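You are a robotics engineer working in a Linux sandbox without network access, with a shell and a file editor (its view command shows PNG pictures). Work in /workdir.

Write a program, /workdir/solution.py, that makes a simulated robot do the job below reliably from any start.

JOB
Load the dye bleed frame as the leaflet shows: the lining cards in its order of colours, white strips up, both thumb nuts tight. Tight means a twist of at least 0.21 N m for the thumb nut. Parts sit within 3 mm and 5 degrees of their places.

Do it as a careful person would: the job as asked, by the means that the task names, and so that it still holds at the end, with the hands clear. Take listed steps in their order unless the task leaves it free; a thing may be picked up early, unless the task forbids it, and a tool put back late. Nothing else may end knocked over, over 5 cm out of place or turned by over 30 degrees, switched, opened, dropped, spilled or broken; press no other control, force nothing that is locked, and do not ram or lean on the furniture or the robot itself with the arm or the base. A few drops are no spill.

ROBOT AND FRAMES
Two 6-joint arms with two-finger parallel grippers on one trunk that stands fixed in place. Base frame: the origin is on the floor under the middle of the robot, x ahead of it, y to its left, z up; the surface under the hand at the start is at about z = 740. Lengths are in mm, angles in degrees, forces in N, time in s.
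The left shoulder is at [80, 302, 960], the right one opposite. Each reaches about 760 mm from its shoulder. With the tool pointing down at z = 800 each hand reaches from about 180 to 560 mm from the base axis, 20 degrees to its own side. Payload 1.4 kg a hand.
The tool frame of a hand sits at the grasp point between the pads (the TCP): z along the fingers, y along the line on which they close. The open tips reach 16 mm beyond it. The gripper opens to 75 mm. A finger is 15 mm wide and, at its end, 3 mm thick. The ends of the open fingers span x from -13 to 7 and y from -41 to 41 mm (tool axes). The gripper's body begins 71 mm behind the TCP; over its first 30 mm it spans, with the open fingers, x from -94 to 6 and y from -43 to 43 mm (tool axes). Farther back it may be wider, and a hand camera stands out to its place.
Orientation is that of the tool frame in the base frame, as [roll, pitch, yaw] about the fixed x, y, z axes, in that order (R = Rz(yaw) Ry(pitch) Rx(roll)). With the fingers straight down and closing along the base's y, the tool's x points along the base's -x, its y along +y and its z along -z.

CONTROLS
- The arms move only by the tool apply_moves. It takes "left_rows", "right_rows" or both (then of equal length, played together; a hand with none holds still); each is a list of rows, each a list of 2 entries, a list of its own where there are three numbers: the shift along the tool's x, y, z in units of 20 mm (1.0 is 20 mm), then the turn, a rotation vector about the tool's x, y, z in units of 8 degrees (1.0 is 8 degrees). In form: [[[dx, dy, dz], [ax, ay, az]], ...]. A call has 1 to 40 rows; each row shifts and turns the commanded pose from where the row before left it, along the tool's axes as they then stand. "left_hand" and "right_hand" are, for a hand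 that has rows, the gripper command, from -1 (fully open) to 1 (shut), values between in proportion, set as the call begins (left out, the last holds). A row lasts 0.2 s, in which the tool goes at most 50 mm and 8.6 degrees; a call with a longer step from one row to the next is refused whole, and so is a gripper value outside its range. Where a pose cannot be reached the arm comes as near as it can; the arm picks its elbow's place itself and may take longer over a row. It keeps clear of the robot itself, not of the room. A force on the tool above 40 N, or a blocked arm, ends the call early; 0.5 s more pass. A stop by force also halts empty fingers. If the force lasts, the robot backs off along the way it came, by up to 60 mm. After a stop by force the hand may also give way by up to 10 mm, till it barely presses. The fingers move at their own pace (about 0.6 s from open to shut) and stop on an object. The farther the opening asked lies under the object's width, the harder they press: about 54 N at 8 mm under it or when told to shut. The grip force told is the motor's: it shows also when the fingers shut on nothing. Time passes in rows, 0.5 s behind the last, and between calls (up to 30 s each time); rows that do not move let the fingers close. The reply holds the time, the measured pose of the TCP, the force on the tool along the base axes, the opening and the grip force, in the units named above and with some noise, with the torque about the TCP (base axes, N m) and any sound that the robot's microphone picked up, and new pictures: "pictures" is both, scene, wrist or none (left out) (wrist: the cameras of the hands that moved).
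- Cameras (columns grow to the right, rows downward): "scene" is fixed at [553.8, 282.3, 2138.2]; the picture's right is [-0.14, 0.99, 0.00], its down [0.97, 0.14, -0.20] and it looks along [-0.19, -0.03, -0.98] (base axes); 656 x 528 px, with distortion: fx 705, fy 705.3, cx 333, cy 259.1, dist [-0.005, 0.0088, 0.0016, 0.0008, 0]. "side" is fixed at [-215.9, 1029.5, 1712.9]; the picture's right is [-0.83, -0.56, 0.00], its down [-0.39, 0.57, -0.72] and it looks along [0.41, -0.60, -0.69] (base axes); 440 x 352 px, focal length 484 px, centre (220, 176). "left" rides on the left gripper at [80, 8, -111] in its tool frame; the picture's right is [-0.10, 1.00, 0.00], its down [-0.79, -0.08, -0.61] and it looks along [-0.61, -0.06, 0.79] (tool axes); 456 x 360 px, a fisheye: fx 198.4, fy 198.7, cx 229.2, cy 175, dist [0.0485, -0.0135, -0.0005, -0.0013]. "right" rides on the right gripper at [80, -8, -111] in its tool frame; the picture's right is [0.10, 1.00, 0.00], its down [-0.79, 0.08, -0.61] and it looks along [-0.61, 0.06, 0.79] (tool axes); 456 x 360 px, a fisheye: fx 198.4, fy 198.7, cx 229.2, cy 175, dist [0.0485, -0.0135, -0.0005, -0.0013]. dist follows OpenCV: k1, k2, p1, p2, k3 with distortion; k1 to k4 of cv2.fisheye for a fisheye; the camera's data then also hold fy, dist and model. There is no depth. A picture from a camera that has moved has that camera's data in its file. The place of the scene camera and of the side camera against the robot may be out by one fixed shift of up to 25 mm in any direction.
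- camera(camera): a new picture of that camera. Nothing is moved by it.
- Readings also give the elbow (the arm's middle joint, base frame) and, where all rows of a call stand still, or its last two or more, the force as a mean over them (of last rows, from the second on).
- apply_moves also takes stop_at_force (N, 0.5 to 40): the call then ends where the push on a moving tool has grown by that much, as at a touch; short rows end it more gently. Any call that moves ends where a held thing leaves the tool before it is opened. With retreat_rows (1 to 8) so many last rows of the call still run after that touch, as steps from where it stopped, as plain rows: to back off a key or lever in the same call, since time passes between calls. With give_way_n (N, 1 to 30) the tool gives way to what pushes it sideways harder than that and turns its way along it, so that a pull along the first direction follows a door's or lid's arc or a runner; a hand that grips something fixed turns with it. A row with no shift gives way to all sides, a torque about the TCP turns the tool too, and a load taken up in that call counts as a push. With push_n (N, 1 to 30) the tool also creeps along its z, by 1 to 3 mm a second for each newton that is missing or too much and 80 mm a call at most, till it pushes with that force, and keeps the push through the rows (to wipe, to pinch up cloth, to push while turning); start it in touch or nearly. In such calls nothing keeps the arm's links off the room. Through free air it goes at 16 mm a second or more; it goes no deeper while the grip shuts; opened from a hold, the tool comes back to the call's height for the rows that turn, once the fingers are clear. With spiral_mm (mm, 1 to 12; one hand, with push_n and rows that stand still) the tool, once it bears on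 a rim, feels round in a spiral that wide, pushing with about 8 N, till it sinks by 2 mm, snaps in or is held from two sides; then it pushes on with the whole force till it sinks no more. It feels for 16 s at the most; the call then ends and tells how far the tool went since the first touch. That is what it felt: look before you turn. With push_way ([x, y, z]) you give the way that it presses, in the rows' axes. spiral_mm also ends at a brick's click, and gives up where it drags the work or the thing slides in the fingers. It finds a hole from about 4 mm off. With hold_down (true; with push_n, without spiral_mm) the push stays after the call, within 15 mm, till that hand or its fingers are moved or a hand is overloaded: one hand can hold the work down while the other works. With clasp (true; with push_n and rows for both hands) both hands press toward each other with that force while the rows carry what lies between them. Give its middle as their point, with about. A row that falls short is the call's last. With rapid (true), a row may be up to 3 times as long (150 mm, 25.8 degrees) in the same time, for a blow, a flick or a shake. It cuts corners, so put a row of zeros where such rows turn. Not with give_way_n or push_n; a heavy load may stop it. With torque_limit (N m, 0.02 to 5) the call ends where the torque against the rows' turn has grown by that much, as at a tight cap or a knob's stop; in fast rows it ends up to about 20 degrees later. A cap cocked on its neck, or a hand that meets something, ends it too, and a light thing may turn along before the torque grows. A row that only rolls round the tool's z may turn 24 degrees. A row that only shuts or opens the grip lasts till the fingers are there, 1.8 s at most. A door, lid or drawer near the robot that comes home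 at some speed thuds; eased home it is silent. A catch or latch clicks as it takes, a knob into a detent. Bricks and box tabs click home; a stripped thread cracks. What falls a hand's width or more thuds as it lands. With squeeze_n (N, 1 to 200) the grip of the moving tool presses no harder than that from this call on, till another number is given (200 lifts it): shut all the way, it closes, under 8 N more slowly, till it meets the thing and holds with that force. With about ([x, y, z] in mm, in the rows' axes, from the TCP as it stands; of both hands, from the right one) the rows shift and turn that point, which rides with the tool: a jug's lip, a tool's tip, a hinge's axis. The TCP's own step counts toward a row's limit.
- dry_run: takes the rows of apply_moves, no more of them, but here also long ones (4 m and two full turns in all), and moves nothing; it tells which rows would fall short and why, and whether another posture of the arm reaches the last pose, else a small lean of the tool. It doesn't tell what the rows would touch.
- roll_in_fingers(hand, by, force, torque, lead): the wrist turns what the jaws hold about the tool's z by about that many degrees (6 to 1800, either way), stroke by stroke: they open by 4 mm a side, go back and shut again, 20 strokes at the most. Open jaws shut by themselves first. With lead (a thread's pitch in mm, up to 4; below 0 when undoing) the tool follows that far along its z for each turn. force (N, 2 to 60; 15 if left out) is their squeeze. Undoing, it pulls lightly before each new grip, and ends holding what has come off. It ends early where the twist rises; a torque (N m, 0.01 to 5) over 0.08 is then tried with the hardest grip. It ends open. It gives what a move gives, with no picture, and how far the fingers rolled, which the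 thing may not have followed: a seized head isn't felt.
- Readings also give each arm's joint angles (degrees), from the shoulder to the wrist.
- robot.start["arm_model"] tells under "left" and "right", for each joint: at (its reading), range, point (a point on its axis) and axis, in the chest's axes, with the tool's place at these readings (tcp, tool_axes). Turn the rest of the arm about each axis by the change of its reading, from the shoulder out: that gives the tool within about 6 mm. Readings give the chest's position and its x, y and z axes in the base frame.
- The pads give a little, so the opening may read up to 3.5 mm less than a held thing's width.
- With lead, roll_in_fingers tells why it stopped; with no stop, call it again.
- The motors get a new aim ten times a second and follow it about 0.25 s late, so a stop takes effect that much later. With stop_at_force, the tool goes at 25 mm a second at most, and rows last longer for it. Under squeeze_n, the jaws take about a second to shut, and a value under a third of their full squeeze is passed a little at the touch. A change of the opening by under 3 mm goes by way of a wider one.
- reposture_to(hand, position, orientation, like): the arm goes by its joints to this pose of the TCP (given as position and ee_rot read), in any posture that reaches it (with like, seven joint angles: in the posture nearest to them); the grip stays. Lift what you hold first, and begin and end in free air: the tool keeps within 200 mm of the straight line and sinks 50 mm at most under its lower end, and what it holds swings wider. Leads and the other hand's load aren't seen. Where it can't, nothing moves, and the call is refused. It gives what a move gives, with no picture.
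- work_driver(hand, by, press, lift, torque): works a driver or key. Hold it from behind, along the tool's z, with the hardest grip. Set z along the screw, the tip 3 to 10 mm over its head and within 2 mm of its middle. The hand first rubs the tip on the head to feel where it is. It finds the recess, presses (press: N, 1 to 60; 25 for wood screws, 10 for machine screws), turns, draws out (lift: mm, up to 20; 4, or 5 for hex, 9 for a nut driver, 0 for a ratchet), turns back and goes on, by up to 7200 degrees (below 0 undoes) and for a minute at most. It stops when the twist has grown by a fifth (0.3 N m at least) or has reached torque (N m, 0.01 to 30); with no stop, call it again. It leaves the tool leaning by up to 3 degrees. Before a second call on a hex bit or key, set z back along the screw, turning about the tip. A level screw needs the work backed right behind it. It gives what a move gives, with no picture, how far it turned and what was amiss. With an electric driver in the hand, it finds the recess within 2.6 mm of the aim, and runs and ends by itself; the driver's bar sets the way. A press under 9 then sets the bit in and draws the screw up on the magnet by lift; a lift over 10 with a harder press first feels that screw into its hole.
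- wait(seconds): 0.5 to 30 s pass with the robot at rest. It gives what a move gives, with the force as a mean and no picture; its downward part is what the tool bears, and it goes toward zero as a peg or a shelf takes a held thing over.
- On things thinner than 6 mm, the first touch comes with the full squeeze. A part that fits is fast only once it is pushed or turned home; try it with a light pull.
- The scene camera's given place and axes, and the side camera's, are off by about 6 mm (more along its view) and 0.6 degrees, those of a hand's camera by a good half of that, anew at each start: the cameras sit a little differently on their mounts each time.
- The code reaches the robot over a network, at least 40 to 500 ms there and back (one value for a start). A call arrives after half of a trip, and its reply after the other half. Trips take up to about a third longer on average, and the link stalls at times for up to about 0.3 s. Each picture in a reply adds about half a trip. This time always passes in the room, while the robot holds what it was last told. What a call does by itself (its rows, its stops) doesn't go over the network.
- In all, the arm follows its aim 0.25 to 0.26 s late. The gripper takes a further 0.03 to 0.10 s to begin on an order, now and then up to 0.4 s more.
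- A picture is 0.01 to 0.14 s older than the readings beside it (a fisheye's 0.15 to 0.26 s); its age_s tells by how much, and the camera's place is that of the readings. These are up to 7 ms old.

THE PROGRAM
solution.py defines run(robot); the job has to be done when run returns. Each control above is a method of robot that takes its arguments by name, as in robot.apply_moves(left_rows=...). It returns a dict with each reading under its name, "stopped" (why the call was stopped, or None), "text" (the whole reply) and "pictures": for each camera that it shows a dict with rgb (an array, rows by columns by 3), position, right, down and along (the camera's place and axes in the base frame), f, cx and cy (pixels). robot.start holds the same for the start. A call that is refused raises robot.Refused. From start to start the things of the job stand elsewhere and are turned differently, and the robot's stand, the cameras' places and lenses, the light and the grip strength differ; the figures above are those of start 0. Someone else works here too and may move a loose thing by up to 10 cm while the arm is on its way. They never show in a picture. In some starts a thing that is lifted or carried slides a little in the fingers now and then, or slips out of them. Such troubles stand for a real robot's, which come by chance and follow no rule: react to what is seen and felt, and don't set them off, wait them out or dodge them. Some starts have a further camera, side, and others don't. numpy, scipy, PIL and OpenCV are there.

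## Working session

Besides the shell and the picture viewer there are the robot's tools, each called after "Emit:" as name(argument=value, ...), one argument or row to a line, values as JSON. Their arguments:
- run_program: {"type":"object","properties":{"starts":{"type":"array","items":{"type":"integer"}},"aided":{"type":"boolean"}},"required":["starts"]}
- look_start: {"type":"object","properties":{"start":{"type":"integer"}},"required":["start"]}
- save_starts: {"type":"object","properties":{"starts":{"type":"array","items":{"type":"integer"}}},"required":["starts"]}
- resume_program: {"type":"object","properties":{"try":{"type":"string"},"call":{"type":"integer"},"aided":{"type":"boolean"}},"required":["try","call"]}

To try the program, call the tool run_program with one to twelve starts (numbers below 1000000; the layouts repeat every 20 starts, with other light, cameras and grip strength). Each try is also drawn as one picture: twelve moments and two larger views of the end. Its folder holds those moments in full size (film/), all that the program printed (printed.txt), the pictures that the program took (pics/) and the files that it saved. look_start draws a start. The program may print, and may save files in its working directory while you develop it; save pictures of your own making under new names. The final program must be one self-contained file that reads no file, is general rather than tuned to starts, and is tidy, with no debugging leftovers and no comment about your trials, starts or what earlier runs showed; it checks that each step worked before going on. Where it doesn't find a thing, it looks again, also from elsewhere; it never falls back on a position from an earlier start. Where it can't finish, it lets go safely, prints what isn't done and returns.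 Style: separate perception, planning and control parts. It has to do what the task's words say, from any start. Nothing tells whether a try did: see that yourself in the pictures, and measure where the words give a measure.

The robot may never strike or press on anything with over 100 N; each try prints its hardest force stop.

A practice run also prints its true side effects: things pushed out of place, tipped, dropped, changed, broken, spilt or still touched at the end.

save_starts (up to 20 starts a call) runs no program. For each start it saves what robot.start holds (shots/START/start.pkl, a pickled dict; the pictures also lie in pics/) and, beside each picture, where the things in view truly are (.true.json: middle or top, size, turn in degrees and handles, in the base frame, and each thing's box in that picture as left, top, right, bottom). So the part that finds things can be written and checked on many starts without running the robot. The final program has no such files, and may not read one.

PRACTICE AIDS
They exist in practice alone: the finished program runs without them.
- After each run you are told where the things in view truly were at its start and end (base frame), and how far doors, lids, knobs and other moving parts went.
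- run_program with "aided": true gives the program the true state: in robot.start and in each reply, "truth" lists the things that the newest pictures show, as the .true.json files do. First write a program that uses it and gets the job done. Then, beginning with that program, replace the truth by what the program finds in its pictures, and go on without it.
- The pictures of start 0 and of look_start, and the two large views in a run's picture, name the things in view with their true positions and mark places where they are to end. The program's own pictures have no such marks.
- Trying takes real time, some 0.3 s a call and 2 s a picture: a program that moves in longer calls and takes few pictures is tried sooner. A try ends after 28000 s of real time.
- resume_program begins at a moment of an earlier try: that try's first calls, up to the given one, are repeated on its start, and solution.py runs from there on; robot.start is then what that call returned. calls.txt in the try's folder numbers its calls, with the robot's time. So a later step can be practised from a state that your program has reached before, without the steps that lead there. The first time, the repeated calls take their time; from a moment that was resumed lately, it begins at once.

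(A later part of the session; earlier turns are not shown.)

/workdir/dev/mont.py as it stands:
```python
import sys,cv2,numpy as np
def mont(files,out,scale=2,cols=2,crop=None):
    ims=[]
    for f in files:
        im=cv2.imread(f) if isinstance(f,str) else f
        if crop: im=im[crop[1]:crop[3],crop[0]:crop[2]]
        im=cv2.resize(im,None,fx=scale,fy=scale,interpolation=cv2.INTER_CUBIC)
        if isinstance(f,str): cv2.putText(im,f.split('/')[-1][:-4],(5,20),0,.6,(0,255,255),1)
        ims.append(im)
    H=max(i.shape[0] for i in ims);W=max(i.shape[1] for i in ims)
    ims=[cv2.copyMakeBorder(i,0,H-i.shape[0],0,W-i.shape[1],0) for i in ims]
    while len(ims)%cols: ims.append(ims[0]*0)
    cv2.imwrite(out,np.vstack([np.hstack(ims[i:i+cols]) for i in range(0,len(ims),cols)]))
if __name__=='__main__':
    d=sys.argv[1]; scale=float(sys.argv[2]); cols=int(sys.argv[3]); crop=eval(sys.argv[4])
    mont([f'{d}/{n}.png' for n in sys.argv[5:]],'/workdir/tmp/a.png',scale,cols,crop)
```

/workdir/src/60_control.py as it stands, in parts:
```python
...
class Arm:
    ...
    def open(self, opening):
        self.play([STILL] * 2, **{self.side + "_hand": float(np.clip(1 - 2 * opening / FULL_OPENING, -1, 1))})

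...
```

```bash
cd /workdir && cat src/42_spotting.py src/45_calibration.py src/60_control.py
```

```text
# ======================================================================================
# Perception: spotting things by their colours, in a picture redrawn as seen from above.
# ======================================================================================

# Each tint as log(red / green), log(blue / green) and log(brightness / the bench's).
PALETTE = [("bench", -0.75, 0.28, 0.0), ("bench", -0.42, 0.20, 0.2), ("bench", -0.85, 0.30, -0.4),
           ("tan", 0.05, -0.17, 0.1), ("tan", 0.05, -0.20, -0.35), ("tan", 0.28, -0.17, -0.4),
           ("pale", -0.04, -0.01, 0.45), ("pale", -0.06, 0.02, 0.0),
           ("dark", -0.05, 0.03, -0.9), ("dark", -0.45, 0.22, -0.8),
           ("yellow", 0.15, -0.58, 0.0), ("yellow", 0.12, -0.45, -0.5), ("red", 0.62, 0.02, -0.55),
           ("green", -0.52, -0.36, -0.55), ("purple", 0.24, 0.48, -0.75)]
TINTS = sorted({entry[0] for entry in PALETTE})


def tint_shares(view):
    """For each tint, a one in the pixels whose colour is nearest to it. "filled" marks all that
    is not bare bench, and "shade" is the logarithm of the brightness."""
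    red, green, blue = np.moveaxis(cv2.GaussianBlur(view.rgb.astype(np.float32), (0, 0), 0.6) + 4, -1, 0)
    shade = np.log(0.3 * red + 0.59 * green + 0.11 * blue)
    bench = shade[(blue > 1.5 * red) & (green > 1.2 * red) & (blue > 70)]
    shade -= np.median(bench) if len(bench) > 500 else np.log(140.0)
    colour, weights = np.dstack([np.log(red / green), np.log(blue / green), shade]), np.array([1.0, 1.0, 0.4])
    nearest = np.argmin([norm((colour - entry[1:]) * weights, axis=2) for entry in PALETTE], axis=0)
    labels = np.array([TINTS.index(entry[0]) for entry in PALETTE])[nearest]
    shares = {tint: (labels == index).astype(np.float32) for index, tint in enumerate(TINTS)}
    return dict(shares, filled=1 - shares["bench"], shade=shade)


class Chart:
    """A view's tints on a square grid that lies in the x-y plane of a pose."""

    def __init__(self, view, pose, half_size, cell):
        self.view, self.cell = view, cell
        self.points = apply(pose, grid(*half_size, cell))
        self.pixels = view.project(self.points)
        self.seen = view.shows(self.pixels)

    def share(self, tint):
        return sample(self.view.tints[tint], self.pixels, cv2.INTER_LINEAR) * self.seen

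    def bench_outline(self):
        """The corners of the convex hull of what shows of the bench."""
        bare = cv2.morphologyEx((self.share("bench") > 0.5).astype(np.uint8), cv2.MORPH_OPEN, np.ones((7, 7)))
        return cv2.convexHull(self.points[bare > 0, :2].astype(np.float32))[:, 0]


def grid(half_x, half_y, cell):
    x, y = (cell * np.arange(-(half // cell), half // cell + 1) for half in (half_x, half_y))
    return np.dstack(np.meshgrid(x, y, indexing="ij") + (np.zeros((len(x), len(y))),))


def depth_within(corners, points):
    """How far points lie inside a convex outline."""
    along = unit(np.roll(corners, -1, axis=0) - corners)
    inward = np.c_[-along[:, 1], along[:, 0]]
    return (points[..., :2] @ inward.T - (corners * inward).sum(axis=1)).min(axis=-1)


def stencils(solids, yaw, cell):
    """Weights for the mean over each tint of a thing, and for the mean over a band around it."""
    radius = max(solid.reach for solid in solids) + 5 * cell + 4
    points = apply(turn(z=-yaw), grid(radius, radius, cell))
    painted = np.full(points.shape[:2], "", object)
    for solid in solids:
        if solid.tint:
            painted[solid.covers(points)] = solid.tint
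    distance = cv2.distanceTransform((painted == "").astype(np.uint8), cv2.DIST_L2, 3) * cell
    areas = {tint: painted == tint for tint in set(painted.ravel()) - {""}}
    areas["around"] = (distance > 1.5 * cell) & (distance < 3 * cell + 4)
    return {name: (area / area.sum()).astype(np.float32) for name, area in areas.items()}


def spot(view, kind, centre, half_size, cell, count=1, allowed=None):
    """The best matches of a kind of thing that lies at the height of `centre`: (score, pose)."""
    chart, body = Chart(view, shift(*centre[:2], centre[2] + kind.face), half_size, cell), kind.solids[0]
    shares = {solid.tint: chart.share(solid.tint) for solid in kind.solids if solid.tint}
    shade = chart.share("shade").clip(-0.6, 0.6)
    best, best_yaw = np.zeros(shade.shape), np.zeros(shade.shape)
    for yaw in [0.0] if kind.is_round else np.arange(0.0, kind.period, 4.0):
        weights = stencils(kind.solids, yaw, cell)
        around = weights.pop("around")
        score = mean_by(shares[body.tint] + 0.5 * body.tone * shade, weights.pop(body.tint) - around)
        for tint, inside in weights.items():
            score *= 0.3 + 0.7 * np.sqrt(mean_by(shares[tint], inside).clip(0))
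        best_yaw[score > best] = yaw
        best = np.maximum(best, score)
    if allowed is not None:
        best *= allowed(chart.points)
    found = []
    for _ in range(count):
        at = np.unravel_index(best.argmax(), best.shape)
        found.append((best[at], lying(*chart.points[at][:2], best_yaw[at], centre[2] - BENCH)))
        best[norm(chart.points - chart.points[at], axis=2) < 0.9 * kind.width] = 0
    return found


def mean_by(image, weights):
    return cv2.filter2D(image, -1, weights, borderType=cv2.BORDER_CONSTANT)


# ======================================================================================
# Perception: the arm's own errors, from things of known shape that lie still on the bench.
# ======================================================================================

JOINT_PLAY = np.array([0.2, 0.1, 0.1, 0.15, 0.25, 0.15])


class Calibration:
    """By how much an arm's joint readings are off, and where its camera truly sits."""

    def __init__(self, side):
        self.side = side
        self.offsets = np.zeros(6)
        self.mount = self.finger_mount = camera_mount(side)
        self.sightings = []

    def tool(self, joints):
        return forward(self.side, joints + self.offsets)

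    def joints(self, pose):
        return inverse(self.side, pose) - self.offsets

    def add(self, name, joints, view, found):
        """Notes a fit of the named thing, weighted by its edges and by the play of the joints."""
        tool = self.tool(joints)
        effects = joint_effects(self.side, joints + self.offsets, found.pose[:3, 3])
        effects = np.kron(np.eye(2), found.pose[:3, :3].T) @ effects * JOINT_PLAY
        covariance = (inv(found.information + 1e-3 * np.eye(6)) + effects @ effects.T
                      + np.diag([0.3, 0.3, 0.4, 0.1, 0.1, 0.1]) ** 2)
        weight = np.linalg.cholesky(inv(covariance)).T
        self.sightings.append((name, joints, inv(view.pose) @ found.pose, weight, tool))

    def solve(self):
        """Updates the errors; gives the named things' poses and the worst sighting's misfit."""
        first = {}
        for name, joints, seen, _, _ in self.sightings:
            first.setdefault(name, levelled(self.tool(joints) @ self.mount @ seen, 0.0))
        spread = np.r_[[1.5] * 6, 0.25, 0.25, 0.3, 0.15, 0.15, 0.15]

        def places(x):
            return {name: pose @ shift(*step[:2]) @ turn(z=step[2])
                    for (name, pose), step in zip(first.items(), x[12:].reshape(-1, 3))}

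        def misfits(x):
            mount, poses = turn(*x[9:12]) @ self.finger_mount @ shift(*x[6:9]), places(x)
            return np.concatenate([
                weight @ as_step(inv(forward(self.side, joints + x[:6]) @ mount @ seen) @ poses[name])
                for name, joints, seen, weight, _ in self.sightings] + [x[:12] / spread])

        result = least_squares(misfits, np.r_[self.offsets, np.zeros(6 + 3 * len(first))],
                               loss="soft_l1", f_scale=2.0, max_nfev=25)
        x = result.x
        self.offsets = x[:6]
        self.mount = turn(*x[9:12]) @ self.finger_mount @ shift(*x[6:9])
        return places(x), norm(result.fun[:-12].reshape(-1, 6), axis=1)


# ======================================================================================
# Control: one arm, moved in true bench coordinates in spite of its joints' friction.
# ======================================================================================

ROW_SHIFT, ROW_TURN, MOST_ROWS = 20.0, 8.0, 40
STILL = [[0.0, 0.0, 0.0], [0.0, 0.0, 0.0]]
JOINT_SCATTER = np.array([0.07, 0.17, 0.22, 0.17, 0.12, 0.10])
JOINT_SETS = [np.array(moving) for moving in itertools.product([False, True], repeat=6) if any(moving)]


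class Arm:
    """Keeps track of the commanded pose and learns how far each joint trails its command."""

    def __init__(self, robot, side):
        self.robot, self.side = robot, side
        self.calibration = Calibration(side)
        self.lead_up = np.array([0.21, 0.66, 0.40, 0.22, 0.24, 0.25])
        self.lead_down = np.array([-0.21, -0.90, -0.58, -0.36, -0.24, -0.25])
        self.read(robot.start)
        self.aim = forward(side, self.joints)

    def read(self, reply):
        side = self.side
        pose = shift(*reply[side + "_position"])
        pose[:3, :3] = Rotation.from_euler("xyz", reply[side + "_ee_rot"], degrees=True).as_matrix()
        self.reply, self.joints = reply, inverse(side, pose)
        self.opening = reply[side + "_grip_width"]
        self.force = np.array(reply[side + "_contact_force"], float)
        self.moment = np.array(reply[side + "_moment"], float)

    @property
    def pose(self):
        return self.calibration.tool(self.joints)

    def look(self):
        self.play([STILL], pictures="wrist")
        picture, mount = self.reply["pictures"][self.side], self.calibration.mount
        return View(picture, self.pose @ mount, hand_mask(picture, mount, self.opening))

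    def rows_to(self, joints):
        """Rows that take the commanded pose to these joint angles, rounded as the robot rounds."""
        goal, rows = forward(self.side, joints), []
        step = as_step(inv(self.aim) @ goal)
        for left in range(int(max(norm(step[:3]) / 48, norm(step[3:]) / 8.3)) + 1, 0, -1):
            step = as_step(inv(self.aim) @ goal) / left
            step = np.r_[step[:3].round(1), step[3:].round(2)]
            self.aim = self.aim @ motion(step)
            rows.append([(step[:3] / ROW_SHIFT).tolist(), (step[3:] / ROW_TURN).tolist()])
        return rows

    def play(self, rows, **options):
        """Sends rows; tells whether they all ran."""
        for first in range(0, len(rows), MOST_ROWS):
            self.read(self.robot.apply_moves(**{self.side + "_rows": rows[first:first + MOST_ROWS]}, **options))
            if self.reply["stopped"]:
                self.forget_aim()
                return False
        return True

    def forget_aim(self):
        """After the robot has set its own commanded pose, takes it to be where the arm rests."""
        self.aim = forward(self.side, self.joints + (self.lead_up + self.lead_down) / 2)

    def lead(self, way):
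        """By how much the command must lead joints that move up (1), down (-1) or stay (0)."""
        return (self.lead_up + self.lead_down) / 2 + way * (self.lead_up - self.lead_down) / 2

    def learn_lead(self, way):
        surprise = (inverse(self.side, self.aim) - self.joints - self.lead(way)).clip(-0.4, 0.4)
        surprise *= 0.12 * np.abs(way)
        self.lead_up += surprise * np.where(way > 0, 1.0, 0.4)
        self.lead_down += surprise * np.where(way < 0, 1.0, 0.4)

    def follow(self, path, in_touch=False, **options):
        """Moves through joint angles, one row each."""
        rows, trailing, start = [], self.joints, self.joints
        for joints in path:
            trailing = trailing.clip(joints - 0.12, joints + 0.12)
            way = (joints - trailing) / 0.12
            rows += self.rows_to(joints + self.lead(way))
        ran = self.play(rows, **options)
        if ran and not in_touch:
            self.learn_lead(np.sign(way) * (way * (joints - start) > 1.5))
        return ran

    def glide(self, goal, stride=8.0, in_touch=False, **options):
        """Moves the tool straight to a pose, by `stride` mm a row."""
        return self.follow([self.calibration.joints(pose) for pose in straight(self.pose, goal, stride)],
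                           in_touch, **options)

    def miss(self, goal, point):
        """What is left of the way to a pose: the shift of a point of the tool, and the turn."""
        return np.r_[apply(goal, point) - apply(self.pose, point), as_step(goal @ inv(self.pose))[3:]]

    def effects(self, point):
        return joint_effects(self.side, self.joints + self.calibration.offsets, apply(self.pose, point))

    def aiming_miss(self, goal, point, hover):
        """The miss that would be left if the shoulder alone lowered the point to the pose, and
        the joints' effects on it. Its third entry is the miss of the height of hovering."""
        effects, along_dip = self.effects(point), np.eye(6)
        along_dip[:2, 2] = -effects[:2, 1] / effects[2, 1]
        return along_dip @ self.miss(goal, point) + [0, 0, hover, 0, 0, 0], along_dip @ effects

    def settle(self, goal, point, tolerance, hover=0.0, tries=10):
        """Brings a point of the tool to where the pose has it, moving as few joints as will do."""
        for attempt in range(tries + 1):
            miss, effects = self.aiming_miss(goal, point, hover)
            if within(miss / tolerance / (1 + 0.05 * attempt)):
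                return True
            if attempt < tries:
                step = steadiest_step(effects / np.reshape(tolerance, (6, 1)), miss / tolerance)
                self.nudge(step)
        return False

    def nudge(self, step):
        goal = self.joints + step + self.lead(np.sign(step))
        return self.play(self.rows_to((inverse(self.side, self.aim) + goal) / 2) + self.rows_to(goal))

    def dip(self, point, height):
        """Lowers a point of the tool to a height by the shoulder alone, which strays least."""
        step = np.zeros(6)
        step[1] = (BENCH + height - apply(self.pose, point)[2]) / self.effects(point)[2, 1]
        return self.follow([self.joints + share * step for share in (0.25, 0.5, 0.75, 1.0)], in_touch=True)

    def stir(self, goal, radius):
        """Presses toward a pose while circling round it, first wider and then narrower."""
        angles = np.radians(np.arange(45, 1441, 45))
        radii = radius * np.sin(angles / 8)
        return self.follow([self.calibration.joints(shift(r * np.cos(angle), r * np.sin(angle)) @ goal)
                            for r, angle in zip(radii, angles)], in_touch=True)

    def open(self, opening):
        self.play([STILL] * 2, **{self.side + "_hand": float(np.clip(1 - 2 * opening / FULL_OPENING, -1, 1))})

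    def shut(self, squeeze):
        self.play([STILL] * 6, squeeze_n=squeeze, **{self.side + "_hand": 1.0})


def straight(start, goal, stride):
    shifted, turned = goal[:3, 3] - start[:3, 3], as_step(goal @ inv(start))[3:]
    count = int(max(norm(shifted) / stride, norm(turned) / min(7.0, stride / 2))) + 1
    return [shift(*(start[:3, 3] + share * shifted)) @ turn(*(share * turned)) @ shift(*-start[:3, 3]) @ start
            for share in np.arange(1, count + 1) / count]


def within(miss):
    """Whether a miss, in units of its tolerances, is small enough."""
    return max(norm(miss[:2]), abs(miss[2]), norm(miss[3:5]), abs(miss[5])) < 1


def steadiest_step(effects, miss):
    """The joint step that leaves the least miss, counting the scatter of every joint it moves."""
    scatter = np.square(effects * JOINT_SCATTER).sum(axis=0)
    best_cost, best = np.inf, None
    for moving in JOINT_SETS:
        step = np.zeros(6)
        used = effects[:, moving]
        step[moving] = np.linalg.solve(used.T @ used + 0.02 * np.eye(moving.sum()), used.T @ miss)
        cost = np.square(miss - effects @ step).sum() + scatter[moving].sum()
        if cost < best_cost:
            best_cost, best = cost, step
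    return best
```

```bash
cd /workdir && cat dev/x0.py dev/x4.py dev/lib.py dev/q3.py
```

```text
# ---- experiment helpers
import pickle,time
np.set_printoptions(precision=2,suppress=True,linewidth=200)
TIP=15.7
OUT=open('out.txt','w')
def say(*a): print(*a,file=OUT,flush=True)
def grip_pose(x,y,h,yaw,lean):
    R=pointing(yaw,lean);low=min(apply(R,[[5.8,0,TIP],[-4.6,0,TIP]])[:,2]);P=apply(R,[1+.07*lean,0,TIP-3])
    return shift(x-P[0],y-P[1],BENCH+h-low)@R
def travel(a,goal,stride=30):
    q0=a.joints;q1=a.calibration.joints(goal);z0=a.pose[2,3];z1=goal[2,3]
    n=int(max(norm(goal[:3,3]-a.pose[:3,3])/stride,abs(q1-q0).max()/(stride/5)))+1;path=[]
    for s in np.arange(1,n+1)/n:
        P=a.calibration.tool(q0+s*(q1-q0));path.append(a.calibration.joints(shift(z=max(0,z0+s*(z1-z0)-P[2,3]))@P))
    assert min(map(joint_margin,path))>0,(q1,)
    a.follow(path)
def up(P,d): return shift(z=d)@P
def goto(a,P,safe=860,d=30):
    if a.pose[2,3]<safe-3: a.glide(up(a.pose,safe-a.pose[2,3]),20)
    travel(a,up(P,max(0,safe-P[2,3])))
    if P[2,3]<safe: a.glide(P,15)
def truths(rep):
    D={}
    for t in sorted(rep['truth'],key=lambda t:t['centre']): D.setdefault(t['name'],[]).append(lying(*t['centre'][:2],t['yaw'],t['foot_top_z'][0]-740))
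    return D
NP=[0]
def keep(view,items,tag):
    s=3;im=cv2.resize(view.rgb[:,:,::-1],None,fx=s,fy=s,interpolation=cv2.INTER_CUBIC)
    for solids,pose in items:
        o=visible_outline(view,solids,pose,[x for x in items if x[1] is not pose])
        for (u,v),t in zip(view.project(apply(pose,o[:,:3])),o[:,6]): cv2.circle(im,(int(((u+.5)*s-.5)*4),int(((v+.5)*s-.5)*4)),3,(0,0,255),-1,cv2.LINE_AA,2)
    NP[0]+=1;cv2.imwrite('v%03d_%s.png'%(NP[0],tag),im[:780])
def span(r,s=1.): return np.arange(-r,r+.01,s)
def calibrate(a,solids,P,yaws):
    c=a.calibration;c.mount=c.finger_mount=measure_mount(a.robot.start['pictures'][a.side],a.side,75)[0]
    for i,(yaw,lean,z,dx) in enumerate(yaws):
        travel(a,shift(P[0,3]+dx,P[1,3],z)@pointing(yaw,lean));v=a.look();r=span(21,1.5) if i<2 else span(9,1.5)
        S=search(v,solids,P,[r,r,[-7,0,7],[0],[0],span(6,2)]);f=fit(v,solids,S,[20,20,10,4,4,10],radii=(5,4,3,2,1.25,1.25))
        c.add('x',a.joints,v,f);pl,mis=c.solve();P=pl['x'];say('cal',f.support,c.offsets,mis)
    return P
def locate(v,solids,P,others=(),r=6,yaw=True):
    S=search(v,solids,P,[span(r),span(r),[0],[0],[0],span(3,1.5) if yaw else [0]],others)
    return fit(v,solids,S,[6,6,1,.3,.3,4 if yaw else .01],others,expected=levelled(S,round(height_of(P))) )
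import os
ZERO=np.zeros(3);FINE=np.array([.55,.55,2,1.5,1.5,1.]);LOOSE=np.array([1,1,1.5,1.5,1.5,1.5])
def tipz(a): return min(apply(a.pose,[[5.8,0,TIP],[-4.6,0,TIP]])[:,2])-BENCH
def pick(a,kind,P,yaw,lean,tip,squeeze,touch=False,r0=12,tag=''):
    h=height_of(P);a.open(min(75,kind.width+14))
    goto(a,up(grip_pose(*P[:2,3],h+tip,yaw,lean),40),850)
    for r in(r0,3):
        v=a.look();f=locate(v,kind.solids,P,r=r,yaw=not kind.is_round);dy=wrap(yaw_of(f.pose)-yaw_of(P));yaw+=dy;P=levelled(f.pose,h);say(kind.name,P[:3,3],yaw_of(P),'sup %.2f z %.2f'%(f.support,height_of(f.pose)))
        G=grip_pose(*P[:2,3],h+tip,yaw,lean);a.glide(up(G,18),8)
    keep(v,[(kind.solids,f.pose)],'see'+tag)
    a.glide(up(G,4),5);n=a.settle(G,ZERO,LOOSE,4)
    if touch: a.dip(ZERO,height_of(G)-3.5)
    else: a.dip(ZERO,height_of(G))
    say('at grasp',n,a.miss(G,ZERO),'tip %.2f'%tipz(a),a.force)
    a.shut(squeeze);a.play([STILL]*6);H=inv(a.pose)@P;say('w',a.opening,a.reply['left_grip_force'],'tip %.2f'%tipz(a),a.reply['text'][-200:].replace('\n',' '))
    a.glide(up(a.pose,15),4);a.glide(up(a.pose,45),15)
    v=a.look();f=fit(v,kind.solids,a.pose@H,[2,2,2,3,5,.01 if kind.is_round else 3],radii=(6,5,4,3,2,1.25));keep(v,[(kind.solids,f.pose)],'held'+tag);say('held',as_step(inv(a.pose@H)@f.pose),f.support,a.opening)
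    return inv(a.pose)@f.pose
def put(a,kind,H,T):
    G=T@inv(H);goto(a,up(G,25),830);a.glide(up(G,4),5);a.settle(G,H[:3,3],LOOSE,4);a.dip(H[:3,3],height_of(T)-1.5)
    say('put',as_step(inv(T)@a.pose@H));a.open(min(75,kind.width+12));a.glide(up(a.pose,40),8)
    v=a.look();f=locate(v,kind.solids,T,yaw=not kind.is_round);keep(v,[(kind.solids,f.pose)],'put');say('lies',as_step(inv(T)@f.pose),f.support);return levelled(f.pose,height_of(T))
def enter(a,kind,H,B,x,y,yaw,z,depth,others=()):
    def goal(B,z): return B@shift(x,y,z)@turn(z=yaw)@inv(H)
    goto(a,goal(B,z+20),870)
    for attempt in range(6):
        a.glide(goal(B,z+3.5),5)
        for it in range(5):
            v=a.look();f=fit(v,kind.solids,a.pose@H,[.7,.7,.7,1,1,.01 if kind.is_round else 1],[(BASE.solids,B)]);H=inv(a.pose)@f.pose
            fb=locate(v,BASE.solids,B,list(others)+[(kind.solids,a.pose@H)],r=4);B=fb.pose
            G=goal(B,z);tip=H[:3,3];m=a.aiming_miss(G,tip,3)[0];t0=a.reply['t'];say('align',m,'sup %.2f %.2f'%(fb.support,f.support),'bz %.2f'%height_of(B))
            if within(m/(FINE*1.4)):break
            ok=a.settle(G,tip,FINE,3);say('  settle',ok,'%.1f'%(a.reply['t']-t0),a.aiming_miss(G,tip,3)[0])
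        keep(v,[(BASE.solids,B),(kind.solids,a.pose@H)],'over')
        where=lambda:apply(inv(B)@a.pose,tip)-[x,y,z]
        a.dip(tip,z+height_of(B)-3.5);say('  dipped',where(),a.force)
        a.glide(goal(B,z-depth),1.5,True);say('  down',where(),a.force)
        if where()[2]>-depth/2.5:
            a.stir(goal(B,z-depth),4);say('  stirred',where(),a.force)
        v=a.look();keep(v,[(BASE.solids,B),(kind.solids,a.pose@H)],'in')
        if where()[2]<-depth/2.5 or kind is NUT:break
    return H,B
def run(robot):
    N=int(os.getcwd().split('start')[-1])//20
    a=Arm(robot,'left');b=Arm(robot,'right');D=truths(robot.start)
    travel(b,shift(220,-360,960)@pointing())
    B=calibrate(a,BASE.solids,D['frame base'][0],[(0,15,900,-20),(60,10,880,-20),(-60,10,880,-20),(0,0,870,10),(0,30,870,-30)])
    try:
      if N==0:
        for col,sq,lean,free in(('green',3,10,(430,190)),('yellow',8,20,(430,190)),('purple',25,25,None)):
            K=CARDS[col];P=levelled(D[col+' lining card'][0],12);H=pick(a,K,P,yaw_of(P),lean,-2,sq,tag=col)
            if free:
                T=put(a,K,H,lying(500,110,-50));H=pick(a,K,T,yaw_of(T),lean,0,sq,True,5,tag='flat')
            put(a,K,H,P)
      if N in(1,2):
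        P=lying(438,139);H=pick(a,NUT,P,-10,8 if N==1 else 0,7,200)
        yaw=yaw_of(B@inv(H))
        H,B=enter(a,NUT,H,B,-43,0,wrap(60-yaw_of(B@inv(H))+180),STUD_TOP,6)
        pickle.dump((a.calibration.__dict__,B,H,a.aim,a.lead_up,a.lead_down),open('state.pkl','wb'))
        axis=B@shift(-43,0,0);tip=H[:3,3]
        def zed(): return apply(inv(axis)@a.pose,tip)
        if N==2:
            for k in range(8):
                r=robot.roll_in_fingers(hand='left',by=360,force=15,lead=1.25,torque=.25);a.read(r);say('roll',zed(),r['t'],r['text'].split('\n')[-1][-400:]);v=a.look();keep(v,[(BASE.solids,B)],'roll')
        else:
            N0=levelled(a.pose@H);z=zed()[2];y0=yaw_of(inv(axis)@N0)
            def at(z,ang): return axis@shift(z=z)@turn(z=y0+ang)@inv(H)
            for k in range(24):
                for part in range(3):
                    a.follow([a.calibration.joints(at(z-3,-ang)) for ang in part*40+np.arange(5,41,5.)],True)
                    say('stroke',k,zed(),'twist',a.miss(at(z,-40-part*40),tip)[3:],a.force,a.moment,a.reply['text'][a.reply['text'].find('chest axes')+70:].replace('\n',' ')[:200],a.opening)
                if abs(a.miss(at(z,-120),tip)[5])>6: break
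                z1=zed()[2];a.glide(at(z1,-120),3,True);a.open(40)
                a.follow([a.calibration.joints(at(z1,-ang)) for ang in np.arange(113,-1,-7.)]+[a.calibration.joints(at(z1,0))])
                v=a.look();S=search(v,NUT.solids,axis@shift(z=z1),[[0],[0],span(6,.5),[0],[0],[0]]);f=fit(v,NUT.solids,S,[1,1,3,3,3,.01]);say('  nut',as_step(inv(axis)@f.pose),f.support)
                if k%4==0: keep(v,[(NUT.solids,f.pose),(BASE.solids,B)],'turn')
                z=(inv(axis)@f.pose)[2,3];a.settle(at(z,0),tip,LOOSE,tries=4);a.shut(200)
            a.open(45)
        a.glide(up(a.pose,30),6)
      if N==3:
        H=pick(a,TOP_PLATE,lying(511,-54,-87,12),-87,30,0,200)
        H,B=enter(a,TOP_PLATE,H,B,0,0,0,STUD_TOP,8)
        a.glide(B@shift(z=30)@inv(H),4,True);say('low',as_step(inv(B)@a.pose@H));a.open(70);a.glide(up(a.pose,80),8)
      if N in(3,4):
        for k in range(2):
            P=levelled(D['brass washer'][k],12);H=pick(a,WASHER,P,0,15,-1.5,200)
            H,B=enter(a,WASHER,H,B,STUDS[k][0],0,wrap(0-yaw_of(B@inv(H))+180),STUD_TOP,8,[(TOP_PLATE.solids,B@shift(z=18))]*(N==3))
            a.open(38);a.glide(up(a.pose,40),8);keep(a.look(),[],'left')
    except Exception:
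        import traceback;say(traceback.format_exc())
    say(a.lead_up,a.lead_down);print('\n'*1500)
import pickle,time,glob,json,sys
for f in sorted(glob.glob('/workdir/src/[1-7]*.py')): exec(compile(open(f).read(),f,'exec'))
np.set_printoptions(precision=2,suppress=True,linewidth=200)
sys.path.insert(0,'/workdir/dev')
from mont import mont
def rpose(s,h):
    P=shift(*s[h+'_position']);P[:3,:3]=Rotation.from_euler('xyz',s[h+'_ee_rot'],degrees=True).as_matrix();return P
def start(i): return pickle.load(open(f'/workdir/shots/{i}/start.pkl','rb'))
def draw(view,items,s=3,others=(),im=None,box=None):
    if im is None: im=cv2.resize(view.rgb[:,:,::-1],None,fx=s,fy=s,interpolation=cv2.INTER_CUBIC)
    allp=[]
    for solids,pose in items:
        o=visible_outline(view,solids,pose,[x for x in list(items)+list(others) if x[1] is not pose])
        for (u,v),t in zip(view.project(apply(pose,o[:,:3])),o[:,6]):
            allp.append((u,v));cv2.circle(im,(int(round(((u+.5)*s-.5)*4)),int(round(((v+.5)*s-.5)*4))),3,{0:(0,0,255),1:(255,0,255),-1:(0,255,0)}[int(t)],-1,cv2.LINE_AA,2)
    if box is not None and allp:
        c=((np.min(allp,0)+np.max(allp,0))/2*s).astype(int);im=cv2.getRectSubPix(im,(box[0],box[1]),(float(c[0]),float(c[1])))
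    return im
exec(open('/workdir/dev/lib.py').read())
def campose(p):
    P=np.eye(4);P[:3,:]=np.c_[p['right'],p['down'],p['along'],p['position']];return P
COL=dict(bench=(200,120,40),tan=(120,170,200),floor=(60,70,130),pale=(255,255,255),dark=(30,30,30),yellow=(0,220,255),red=(0,0,255),green=(0,160,0),purple=(200,0,150))
ims=[]
for i in map(int,sys.argv[1:]):
    s=start(i);p=s['pictures']['scene'];v=View(p,campose(p));t0=time.time()
    C=np.array([450,0,740.]);hs=(320,900);ch=Chart(v,shift(*C),hs,3);im=sum(ch.share(t)[...,None]*np.array(COL[t]) for t in TINTS).astype(np.uint8);line_=[];hull=ch.bench_outline()
    for K,n,h,cell in [(BASE,1,0,3),(TRAY,2,0,4),(PIN_TRAY,1,0,3),(PLATE,5,12,3),(TOP_PLATE,1,12,3),(NUT,2,0,1.5),(WASHER,2,12,1.5)]+[(c,1,12,3) for c in CARDS.values()]:
        F=spot(v,K,C+[0,0,h],hs,cell,n+1,lambda p:depth_within(hull,p)>K.width/2-22);line_.append(K.name[:3]+' '+' '.join('%.0f'%(100*f[0]) for f in F[-2:]))
        for sc,P in F[:n]:
            o=K.solids[0].outline(np.array([0,0,1000.]));q=(apply(P,o[:,:3])-C)/3+(np.array(im.shape)//2)
            for r,c,_ in q: cv2.circle(im,(int(c),int(r)),0,(0,255,0),-1)
    print(i,'%.0fs'%(time.time()-t0),' | '.join(line_));ims.append(im)
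mont(ims[:12],'tmp/a.png',1,2)
```

View /workdir/start0/pics/000_scene.png

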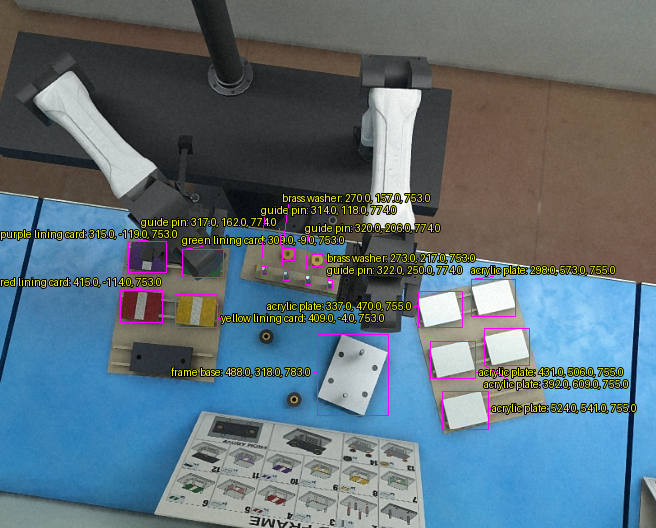

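```bash
cd /workdir && ls start0/pics shots/0 shots/0/pics runs | head -80; python3 -c "
import json
d=json.load(open('shots/0/pics/'+[f for f in __import__('os').listdir('shots/0/pics') if 'scene.true' in f][0]))
for t in d['things']: print(t)
"; cat dev/mont.py; cat dev/x6.py
```

```text
runs:
002_start1
003_start0
005_start0
005_start10
005_start2
006_start0
007_start0
008_start0
009_start0
010_start0
011_start0
011_start3
012_start0
012_start3
013_start0
013_start20
013_start40
013_start60
014_start0
015_start20
016_start0

shots/0:
pics
start.pkl

shots/0/pics:
000_left.json
000_left.png
000_left.true.json
000_right.json
000_right.png
000_right.true.json
000_scene.json
000_scene.png
000_scene.true.json
000_side.json
000_side.png
000_side.true.json

start0/pics:
000_left.json
000_left.png
000_right.json
000_right.png
000_scene.json
000_scene.png
000_side.json
000_side.png
{'name': 'frame base', 'centre': [488.0, 318.0, 783.0], 'size': [130.0, 96.0, 86.0], 'yaw': -13.0, 'tilt': 0, 'foot_top_z': [740.0, 826.0], 'box': [317, 334, 388, 415]}
{'name': 'red lining card', 'centre': [415.0, -114.0, 753.0], 'size': [75.0, 57.0, 3.0], 'yaw': -87.0, 'tilt': 0, 'foot_top_z': [752.0, 755.0], 'box': [120, 290, 162, 322]}
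{'name': 'acrylic plate', 'centre': [337.0, 470.0, 755.0], 'size': [76.0, 58.0, 6.0], 'yaw': -69.0, 'tilt': 0, 'foot_top_z': [752.0, 758.0], 'box': [418, 291, 462, 327]}
{'name': 'green lining card', 'centre': [309.0, -9.0, 753.0], 'size': [75.0, 57.0, 3.0], 'yaw': -87.0, 'tilt': 0, 'foot_top_z': [752.0, 755.0], 'box': [182, 249, 223, 277]}
{'name': 'acrylic plate', 'centre': [298.0, 573.0, 755.0], 'size': [76.0, 58.0, 6.0], 'yaw': -69.0, 'tilt': 0, 'foot_top_z': [752.0, 758.0], 'box': [471, 279, 515, 316]}
{'name': 'yellow lining card', 'centre': [409.0, -4.0, 753.0], 'size': [75.0, 57.0, 3.0], 'yaw': -87.0, 'tilt': 0, 'foot_top_z': [752.0, 755.0], 'box': [175, 294, 217, 327]}
{'name': 'acrylic plate', 'centre': [431.0, 506.0, 755.0], 'size': [76.0, 58.0, 6.0], 'yaw': -69.0, 'tilt': 0, 'foot_top_z': [752.0, 758.0], 'box': [430, 341, 475, 378]}
{'name': 'acrylic plate', 'centre': [524.0, 541.0, 755.0], 'size': [76.0, 58.0, 6.0], 'yaw': -69.0, 'tilt': 0, 'foot_top_z': [752.0, 758.0], 'box': [442, 391, 488, 429]}
{'name': 'purple lining card', 'centre': [315.0, -119.0, 753.0], 'size': [75.0, 57.0, 3.0], 'yaw': -87.0, 'tilt': 0, 'foot_top_z': [752.0, 755.0], 'box': [128, 241, 166, 272]}
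{'name': 'guide pin', 'centre': [322.0, 250.0, 774.0], 'size': [10.0, 10.0, 60.0], 'yaw': -94.0, 'tilt': 0, 'foot_top_z': [744.0, 804.0], 'box': [327, 280, 332, 289]}
{'name': 'guide pin', 'centre': [320.0, 206.0, 774.0], 'size': [10.0, 10.0, 60.0], 'yaw': -94.0, 'tilt': 0, 'foot_top_z': [744.0, 804.0], 'box': [305, 275, 311, 284]}
{'name': 'guide pin', 'centre': [317.0, 162.0, 774.0], 'size': [10.0, 10.0, 60.0], 'yaw': -94.0, 'tilt': 0, 'foot_top_z': [744.0, 804.0], 'box': [283, 271, 289, 280]}
{'name': 'acrylic plate', 'centre': [392.0, 609.0, 755.0], 'size': [76.0, 58.0, 6.0], 'yaw': -69.0, 'tilt': 0, 'foot_top_z': [752.0, 758.0], 'box': [484, 328, 529, 365]}
{'name': 'guide pin', 'centre': [314.0, 118.0, 774.0], 'size': [10.0, 10.0, 60.0], 'yaw': -94.0, 'tilt': 0, 'foot_top_z': [744.0, 804.0], 'box': [261, 266, 267, 275]}
{'name': 'brass washer', 'centre': [273.0, 217.0, 753.0], 'size': [24.0, 23.0, 3.0], 'yaw': -94.0, 'tilt': 0, 'foot_top_z': [752.0, 755.0], 'box': [311, 254, 323, 266]}
{'name': 'brass washer', 'centre': [270.0, 157.0, 753.0], 'size': [24.0, 23.0, 3.0], 'yaw': -94.0, 'tilt': 0, 'foot_top_z': [752.0, 755.0], 'box': [282, 248, 294, 260]}
import sys,cv2,numpy as np
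def mont(files,out,scale=2,cols=2,crop=None):
    ims=[]
    for f in files:
        im=cv2.imread(f) if isinstance(f,str) else f
        if crop: im=im[crop[1]:crop[3],crop[0]:crop[2]]
        im=cv2.resize(im,None,fx=scale,fy=scale,interpolation=cv2.INTER_CUBIC)
        if isinstance(f,str): cv2.putText(im,f.split('/')[-1][:-4],(5,20),0,.6,(0,255,255),1)
        ims.append(im)
    H=max(i.shape[0] for i in ims);W=max(i.shape[1] for i in ims)
    ims=[cv2.copyMakeBorder(i,0,H-i.shape[0],0,W-i.shape[1],0) for i in ims]
    while len(ims)%cols: ims.append(ims[0]*0)
    cv2.imwrite(out,np.vstack([np.hstack(ims[i:i+cols]) for i in range(0,len(ims),cols)]))
if __name__=='__main__':
    d=sys.argv[1]; scale=float(sys.argv[2]); cols=int(sys.argv[3]); crop=eval(sys.argv[4])
    mont([f'{d}/{n}.png' for n in sys.argv[5:]],'/workdir/tmp/a.png',scale,cols,crop)
import os
ZERO=np.zeros(3);FINE=np.array([.55,.55,2,1.5,1.5,1.]);LOOSE=np.array([1,1,1.5,1.5,1.5,1.5])
def tipz(a): return min(apply(a.pose,[[5.8,0,TIP],[-4.6,0,TIP]])[:,2])-BENCH
def pick(a,kind,P,yaw,lean,tip,squeeze,touch=False,r0=12,tag=''):
    h=height_of(P);a.open(min(75,kind.width+14))
    goto(a,up(grip_pose(*P[:2,3],h+tip,yaw,lean),40),850)
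    for r in(r0,3):
        v=a.look();f=locate(v,kind.solids,P,r=r,yaw=not kind.is_round);dy=wrap(yaw_of(f.pose)-yaw_of(P));yaw+=dy;P=levelled(f.pose,h);say(kind.name,P[:3,3],yaw_of(P),'sup %.2f z %.2f'%(f.support,height_of(f.pose)))
        G=grip_pose(*P[:2,3],h+tip,yaw,lean);a.glide(up(G,18),8)
    keep(v,[(kind.solids,f.pose)],'see'+tag)
    a.glide(up(G,4),5);n=a.settle(G,ZERO,LOOSE,4)
    if touch: a.dip(ZERO,height_of(G)-3.5)
    else: a.dip(ZERO,height_of(G))
    say('at grasp',n,a.miss(G,ZERO),'tip %.2f'%tipz(a),a.force)
    a.shut(squeeze);a.play([STILL]*6);H=inv(a.pose)@P;say('w',a.opening,a.reply['left_grip_force'],'tip %.2f'%tipz(a),a.reply['text'][-200:].replace('\n',' '))
    a.glide(up(a.pose,15),4);a.glide(up(a.pose,45),15)
    v=a.look();f=fit(v,kind.solids,a.pose@H,[2,2,2,3,5,.01 if kind.is_round else 3],radii=(6,5,4,3,2,1.25));keep(v,[(kind.solids,f.pose)],'held'+tag);say('held',as_step(inv(a.pose@H)@f.pose),f.support,a.opening)
    return inv(a.pose)@f.pose
def put(a,kind,H,T):
    G=T@inv(H);goto(a,up(G,25),830);a.glide(up(G,4),5);a.settle(G,H[:3,3],LOOSE,4);a.dip(H[:3,3],height_of(T)-1.5)
    say('put',as_step(inv(T)@a.pose@H));a.open(min(75,kind.width+12));a.glide(up(a.pose,40),8)
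    v=a.look();f=locate(v,kind.solids,T,yaw=not kind.is_round);keep(v,[(kind.solids,f.pose)],'put');say('lies',as_step(inv(T)@f.pose),f.support);return levelled(f.pose,height_of(T))
def enter(a,kind,H,B,x,y,yaw,z,depth,others=()):
    def goal(B,z): return B@shift(x,y,z)@turn(z=yaw)@inv(H)
    goto(a,goal(B,z+20),870)
    for attempt in range(6):
        a.glide(goal(B,z+3.5),5)
        for it in range(5):
            v=a.look();f=fit(v,kind.solids,a.pose@H,[.7,.7,.7,1,1,.01 if kind.is_round else 1],[(BASE.solids,B)]);H=inv(a.pose)@f.pose
            fb=locate(v,BASE.solids,B,list(others)+[(kind.solids,a.pose@H)],r=4);B=fb.pose
            G=goal(B,z);tip=H[:3,3];m=a.aiming_miss(G,tip,3)[0];t0=a.reply['t'];say('align',m,'sup %.2f %.2f'%(fb.support,f.support),'bz %.2f'%height_of(B))
            if within(m/(FINE*1.4)):break
            ok=a.settle(G,tip,FINE,3);say('  settle',ok,'%.1f'%(a.reply['t']-t0),a.aiming_miss(G,tip,3)[0])
        keep(v,[(BASE.solids,B),(kind.solids,a.pose@H)],'over')
        where=lambda:apply(inv(B)@a.pose,tip)-[x,y,z]
        a.dip(tip,z+height_of(B)-3.5);say('  dipped',where(),a.force)
        a.glide(goal(B,z-depth),1.5,True);say('  down',where(),a.force)
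        if where()[2]>-depth/2.5:
            a.stir(goal(B,z-depth),4);say('  stirred',where(),a.force)
        v=a.look();keep(v,[(BASE.solids,B),(kind.solids,a.pose@H)],'in')
        if where()[2]<-depth/2.5 or kind is NUT:break
    return H,B
def heard(a):
    t=a.reply['text'];return t[t.find('chest axes')+60:].replace('\n',' ')[:250]
def run(robot):
    a=Arm(robot,'left');a.forget_aim();c=a.calibration;K=CARDS['green']
    c.mount=measure_mount(pickle.load(open('/workdir/shots/0/start.pkl','rb'))['pictures']['left'],'left',75)[0]
    H=inv(grip_pose(0,0,0,0,10))@lying(0,0);P0=a.pose;H0=H
    def see(tag):
        nonlocal H
        v=a.look();f=fit(v,K.solids,a.pose@H,[2,2,2,3,5,3],radii=(6,5,4,3,2,1.25));H=inv(a.pose)@f.pose;say(tag,a.reply['t'],as_step(inv(H0)@H),'%.2f'%f.support,a.opening,a.reply['left_grip_force'],heard(a));return v
    see('0');keep(see('0'),[(K.solids,a.pose@H)],'a')
    for k in range(4): a.play([STILL]*25);see('still')
    for k in range(6):
        travel(a,shift(-60,-60*(k%3),20)@P0 if k%2==0 else P0);see('moved')
        if a.opening<50: break
    a.shut(200);keep(see('hard'),[],'b');a.play([STILL]*25);keep(see('hard'),[],'b')
    a.glide(up(P0,-40),6);a.open(70);a.glide(P0,10)
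    print('\n'*1500)
```

```bash
cd /workdir && rm -f tmp/a.png tmp/b.png; python3 -c "
import sys;sys.path.insert(0,'dev')
from mont import mont
import cv2
ims=[]
for i in range(20):
    im=cv2.imread(f'shots/{i}/pics/000_scene.png');im=cv2.resize(im,None,fx=.62,fy=.62,interpolation=cv2.INTER_AREA);cv2.putText(im,str(i),(5,25),0,.8,(0,255,255),2);ims.append(im)
mont(ims,'tmp/a.png',1,4)
import os
L=[f'shots/{i}/pics/000_side.png' for i in range(40) if os.path.exists(f'shots/{i}/pics/000_side.png')]
print(L)
mont(L[:4],'tmp/b.png',2,2)
"
```

```text
['shots/0/pics/000_side.png', 'shots/1/pics/000_side.png', 'shots/2/pics/000_side.png', 'shots/3/pics/000_side.png', 'shots/4/pics/000_side.png', 'shots/5/pics/000_side.png', 'shots/6/pics/000_side.png', 'shots/7/pics/000_side.png', 'shots/8/pics/000_side.png', 'shots/9/pics/000_side.png', 'shots/10/pics/000_side.png', 'shots/11/pics/000_side.png', 'shots/12/pics/000_side.png', 'shots/13/pics/000_side.png', 'shots/14/pics/000_side.png', 'shots/15/pics/000_side.png', 'shots/16/pics/000_side.png', 'shots/17/pics/000_side.png', 'shots/18/pics/000_side.png', 'shots/19/pics/000_side.png', 'shots/20/pics/000_side.png', 'shots/21/pics/000_side.png', 'shots/22/pics/000_side.png', 'shots/23/pics/000_side.png', 'shots/24/pics/000_side.png', 'shots/25/pics/000_side.png', 'shots/26/pics/000_side.png', 'shots/27/pics/000_side.png', 'shots/28/pics/000_side.png', 'shots/29/pics/000_side.png', 'shots/30/pics/000_side.png', 'shots/31/pics/000_side.png', 'shots/32/pics/000_side.png', 'shots/33/pics/000_side.png', 'shots/34/pics/000_side.png', 'shots/35/pics/000_side.png', 'shots/36/pics/000_side.png', 'shots/37/pics/000_side.png', 'shots/38/pics/000_side.png', 'shots/39/pics/000_side.png']
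```

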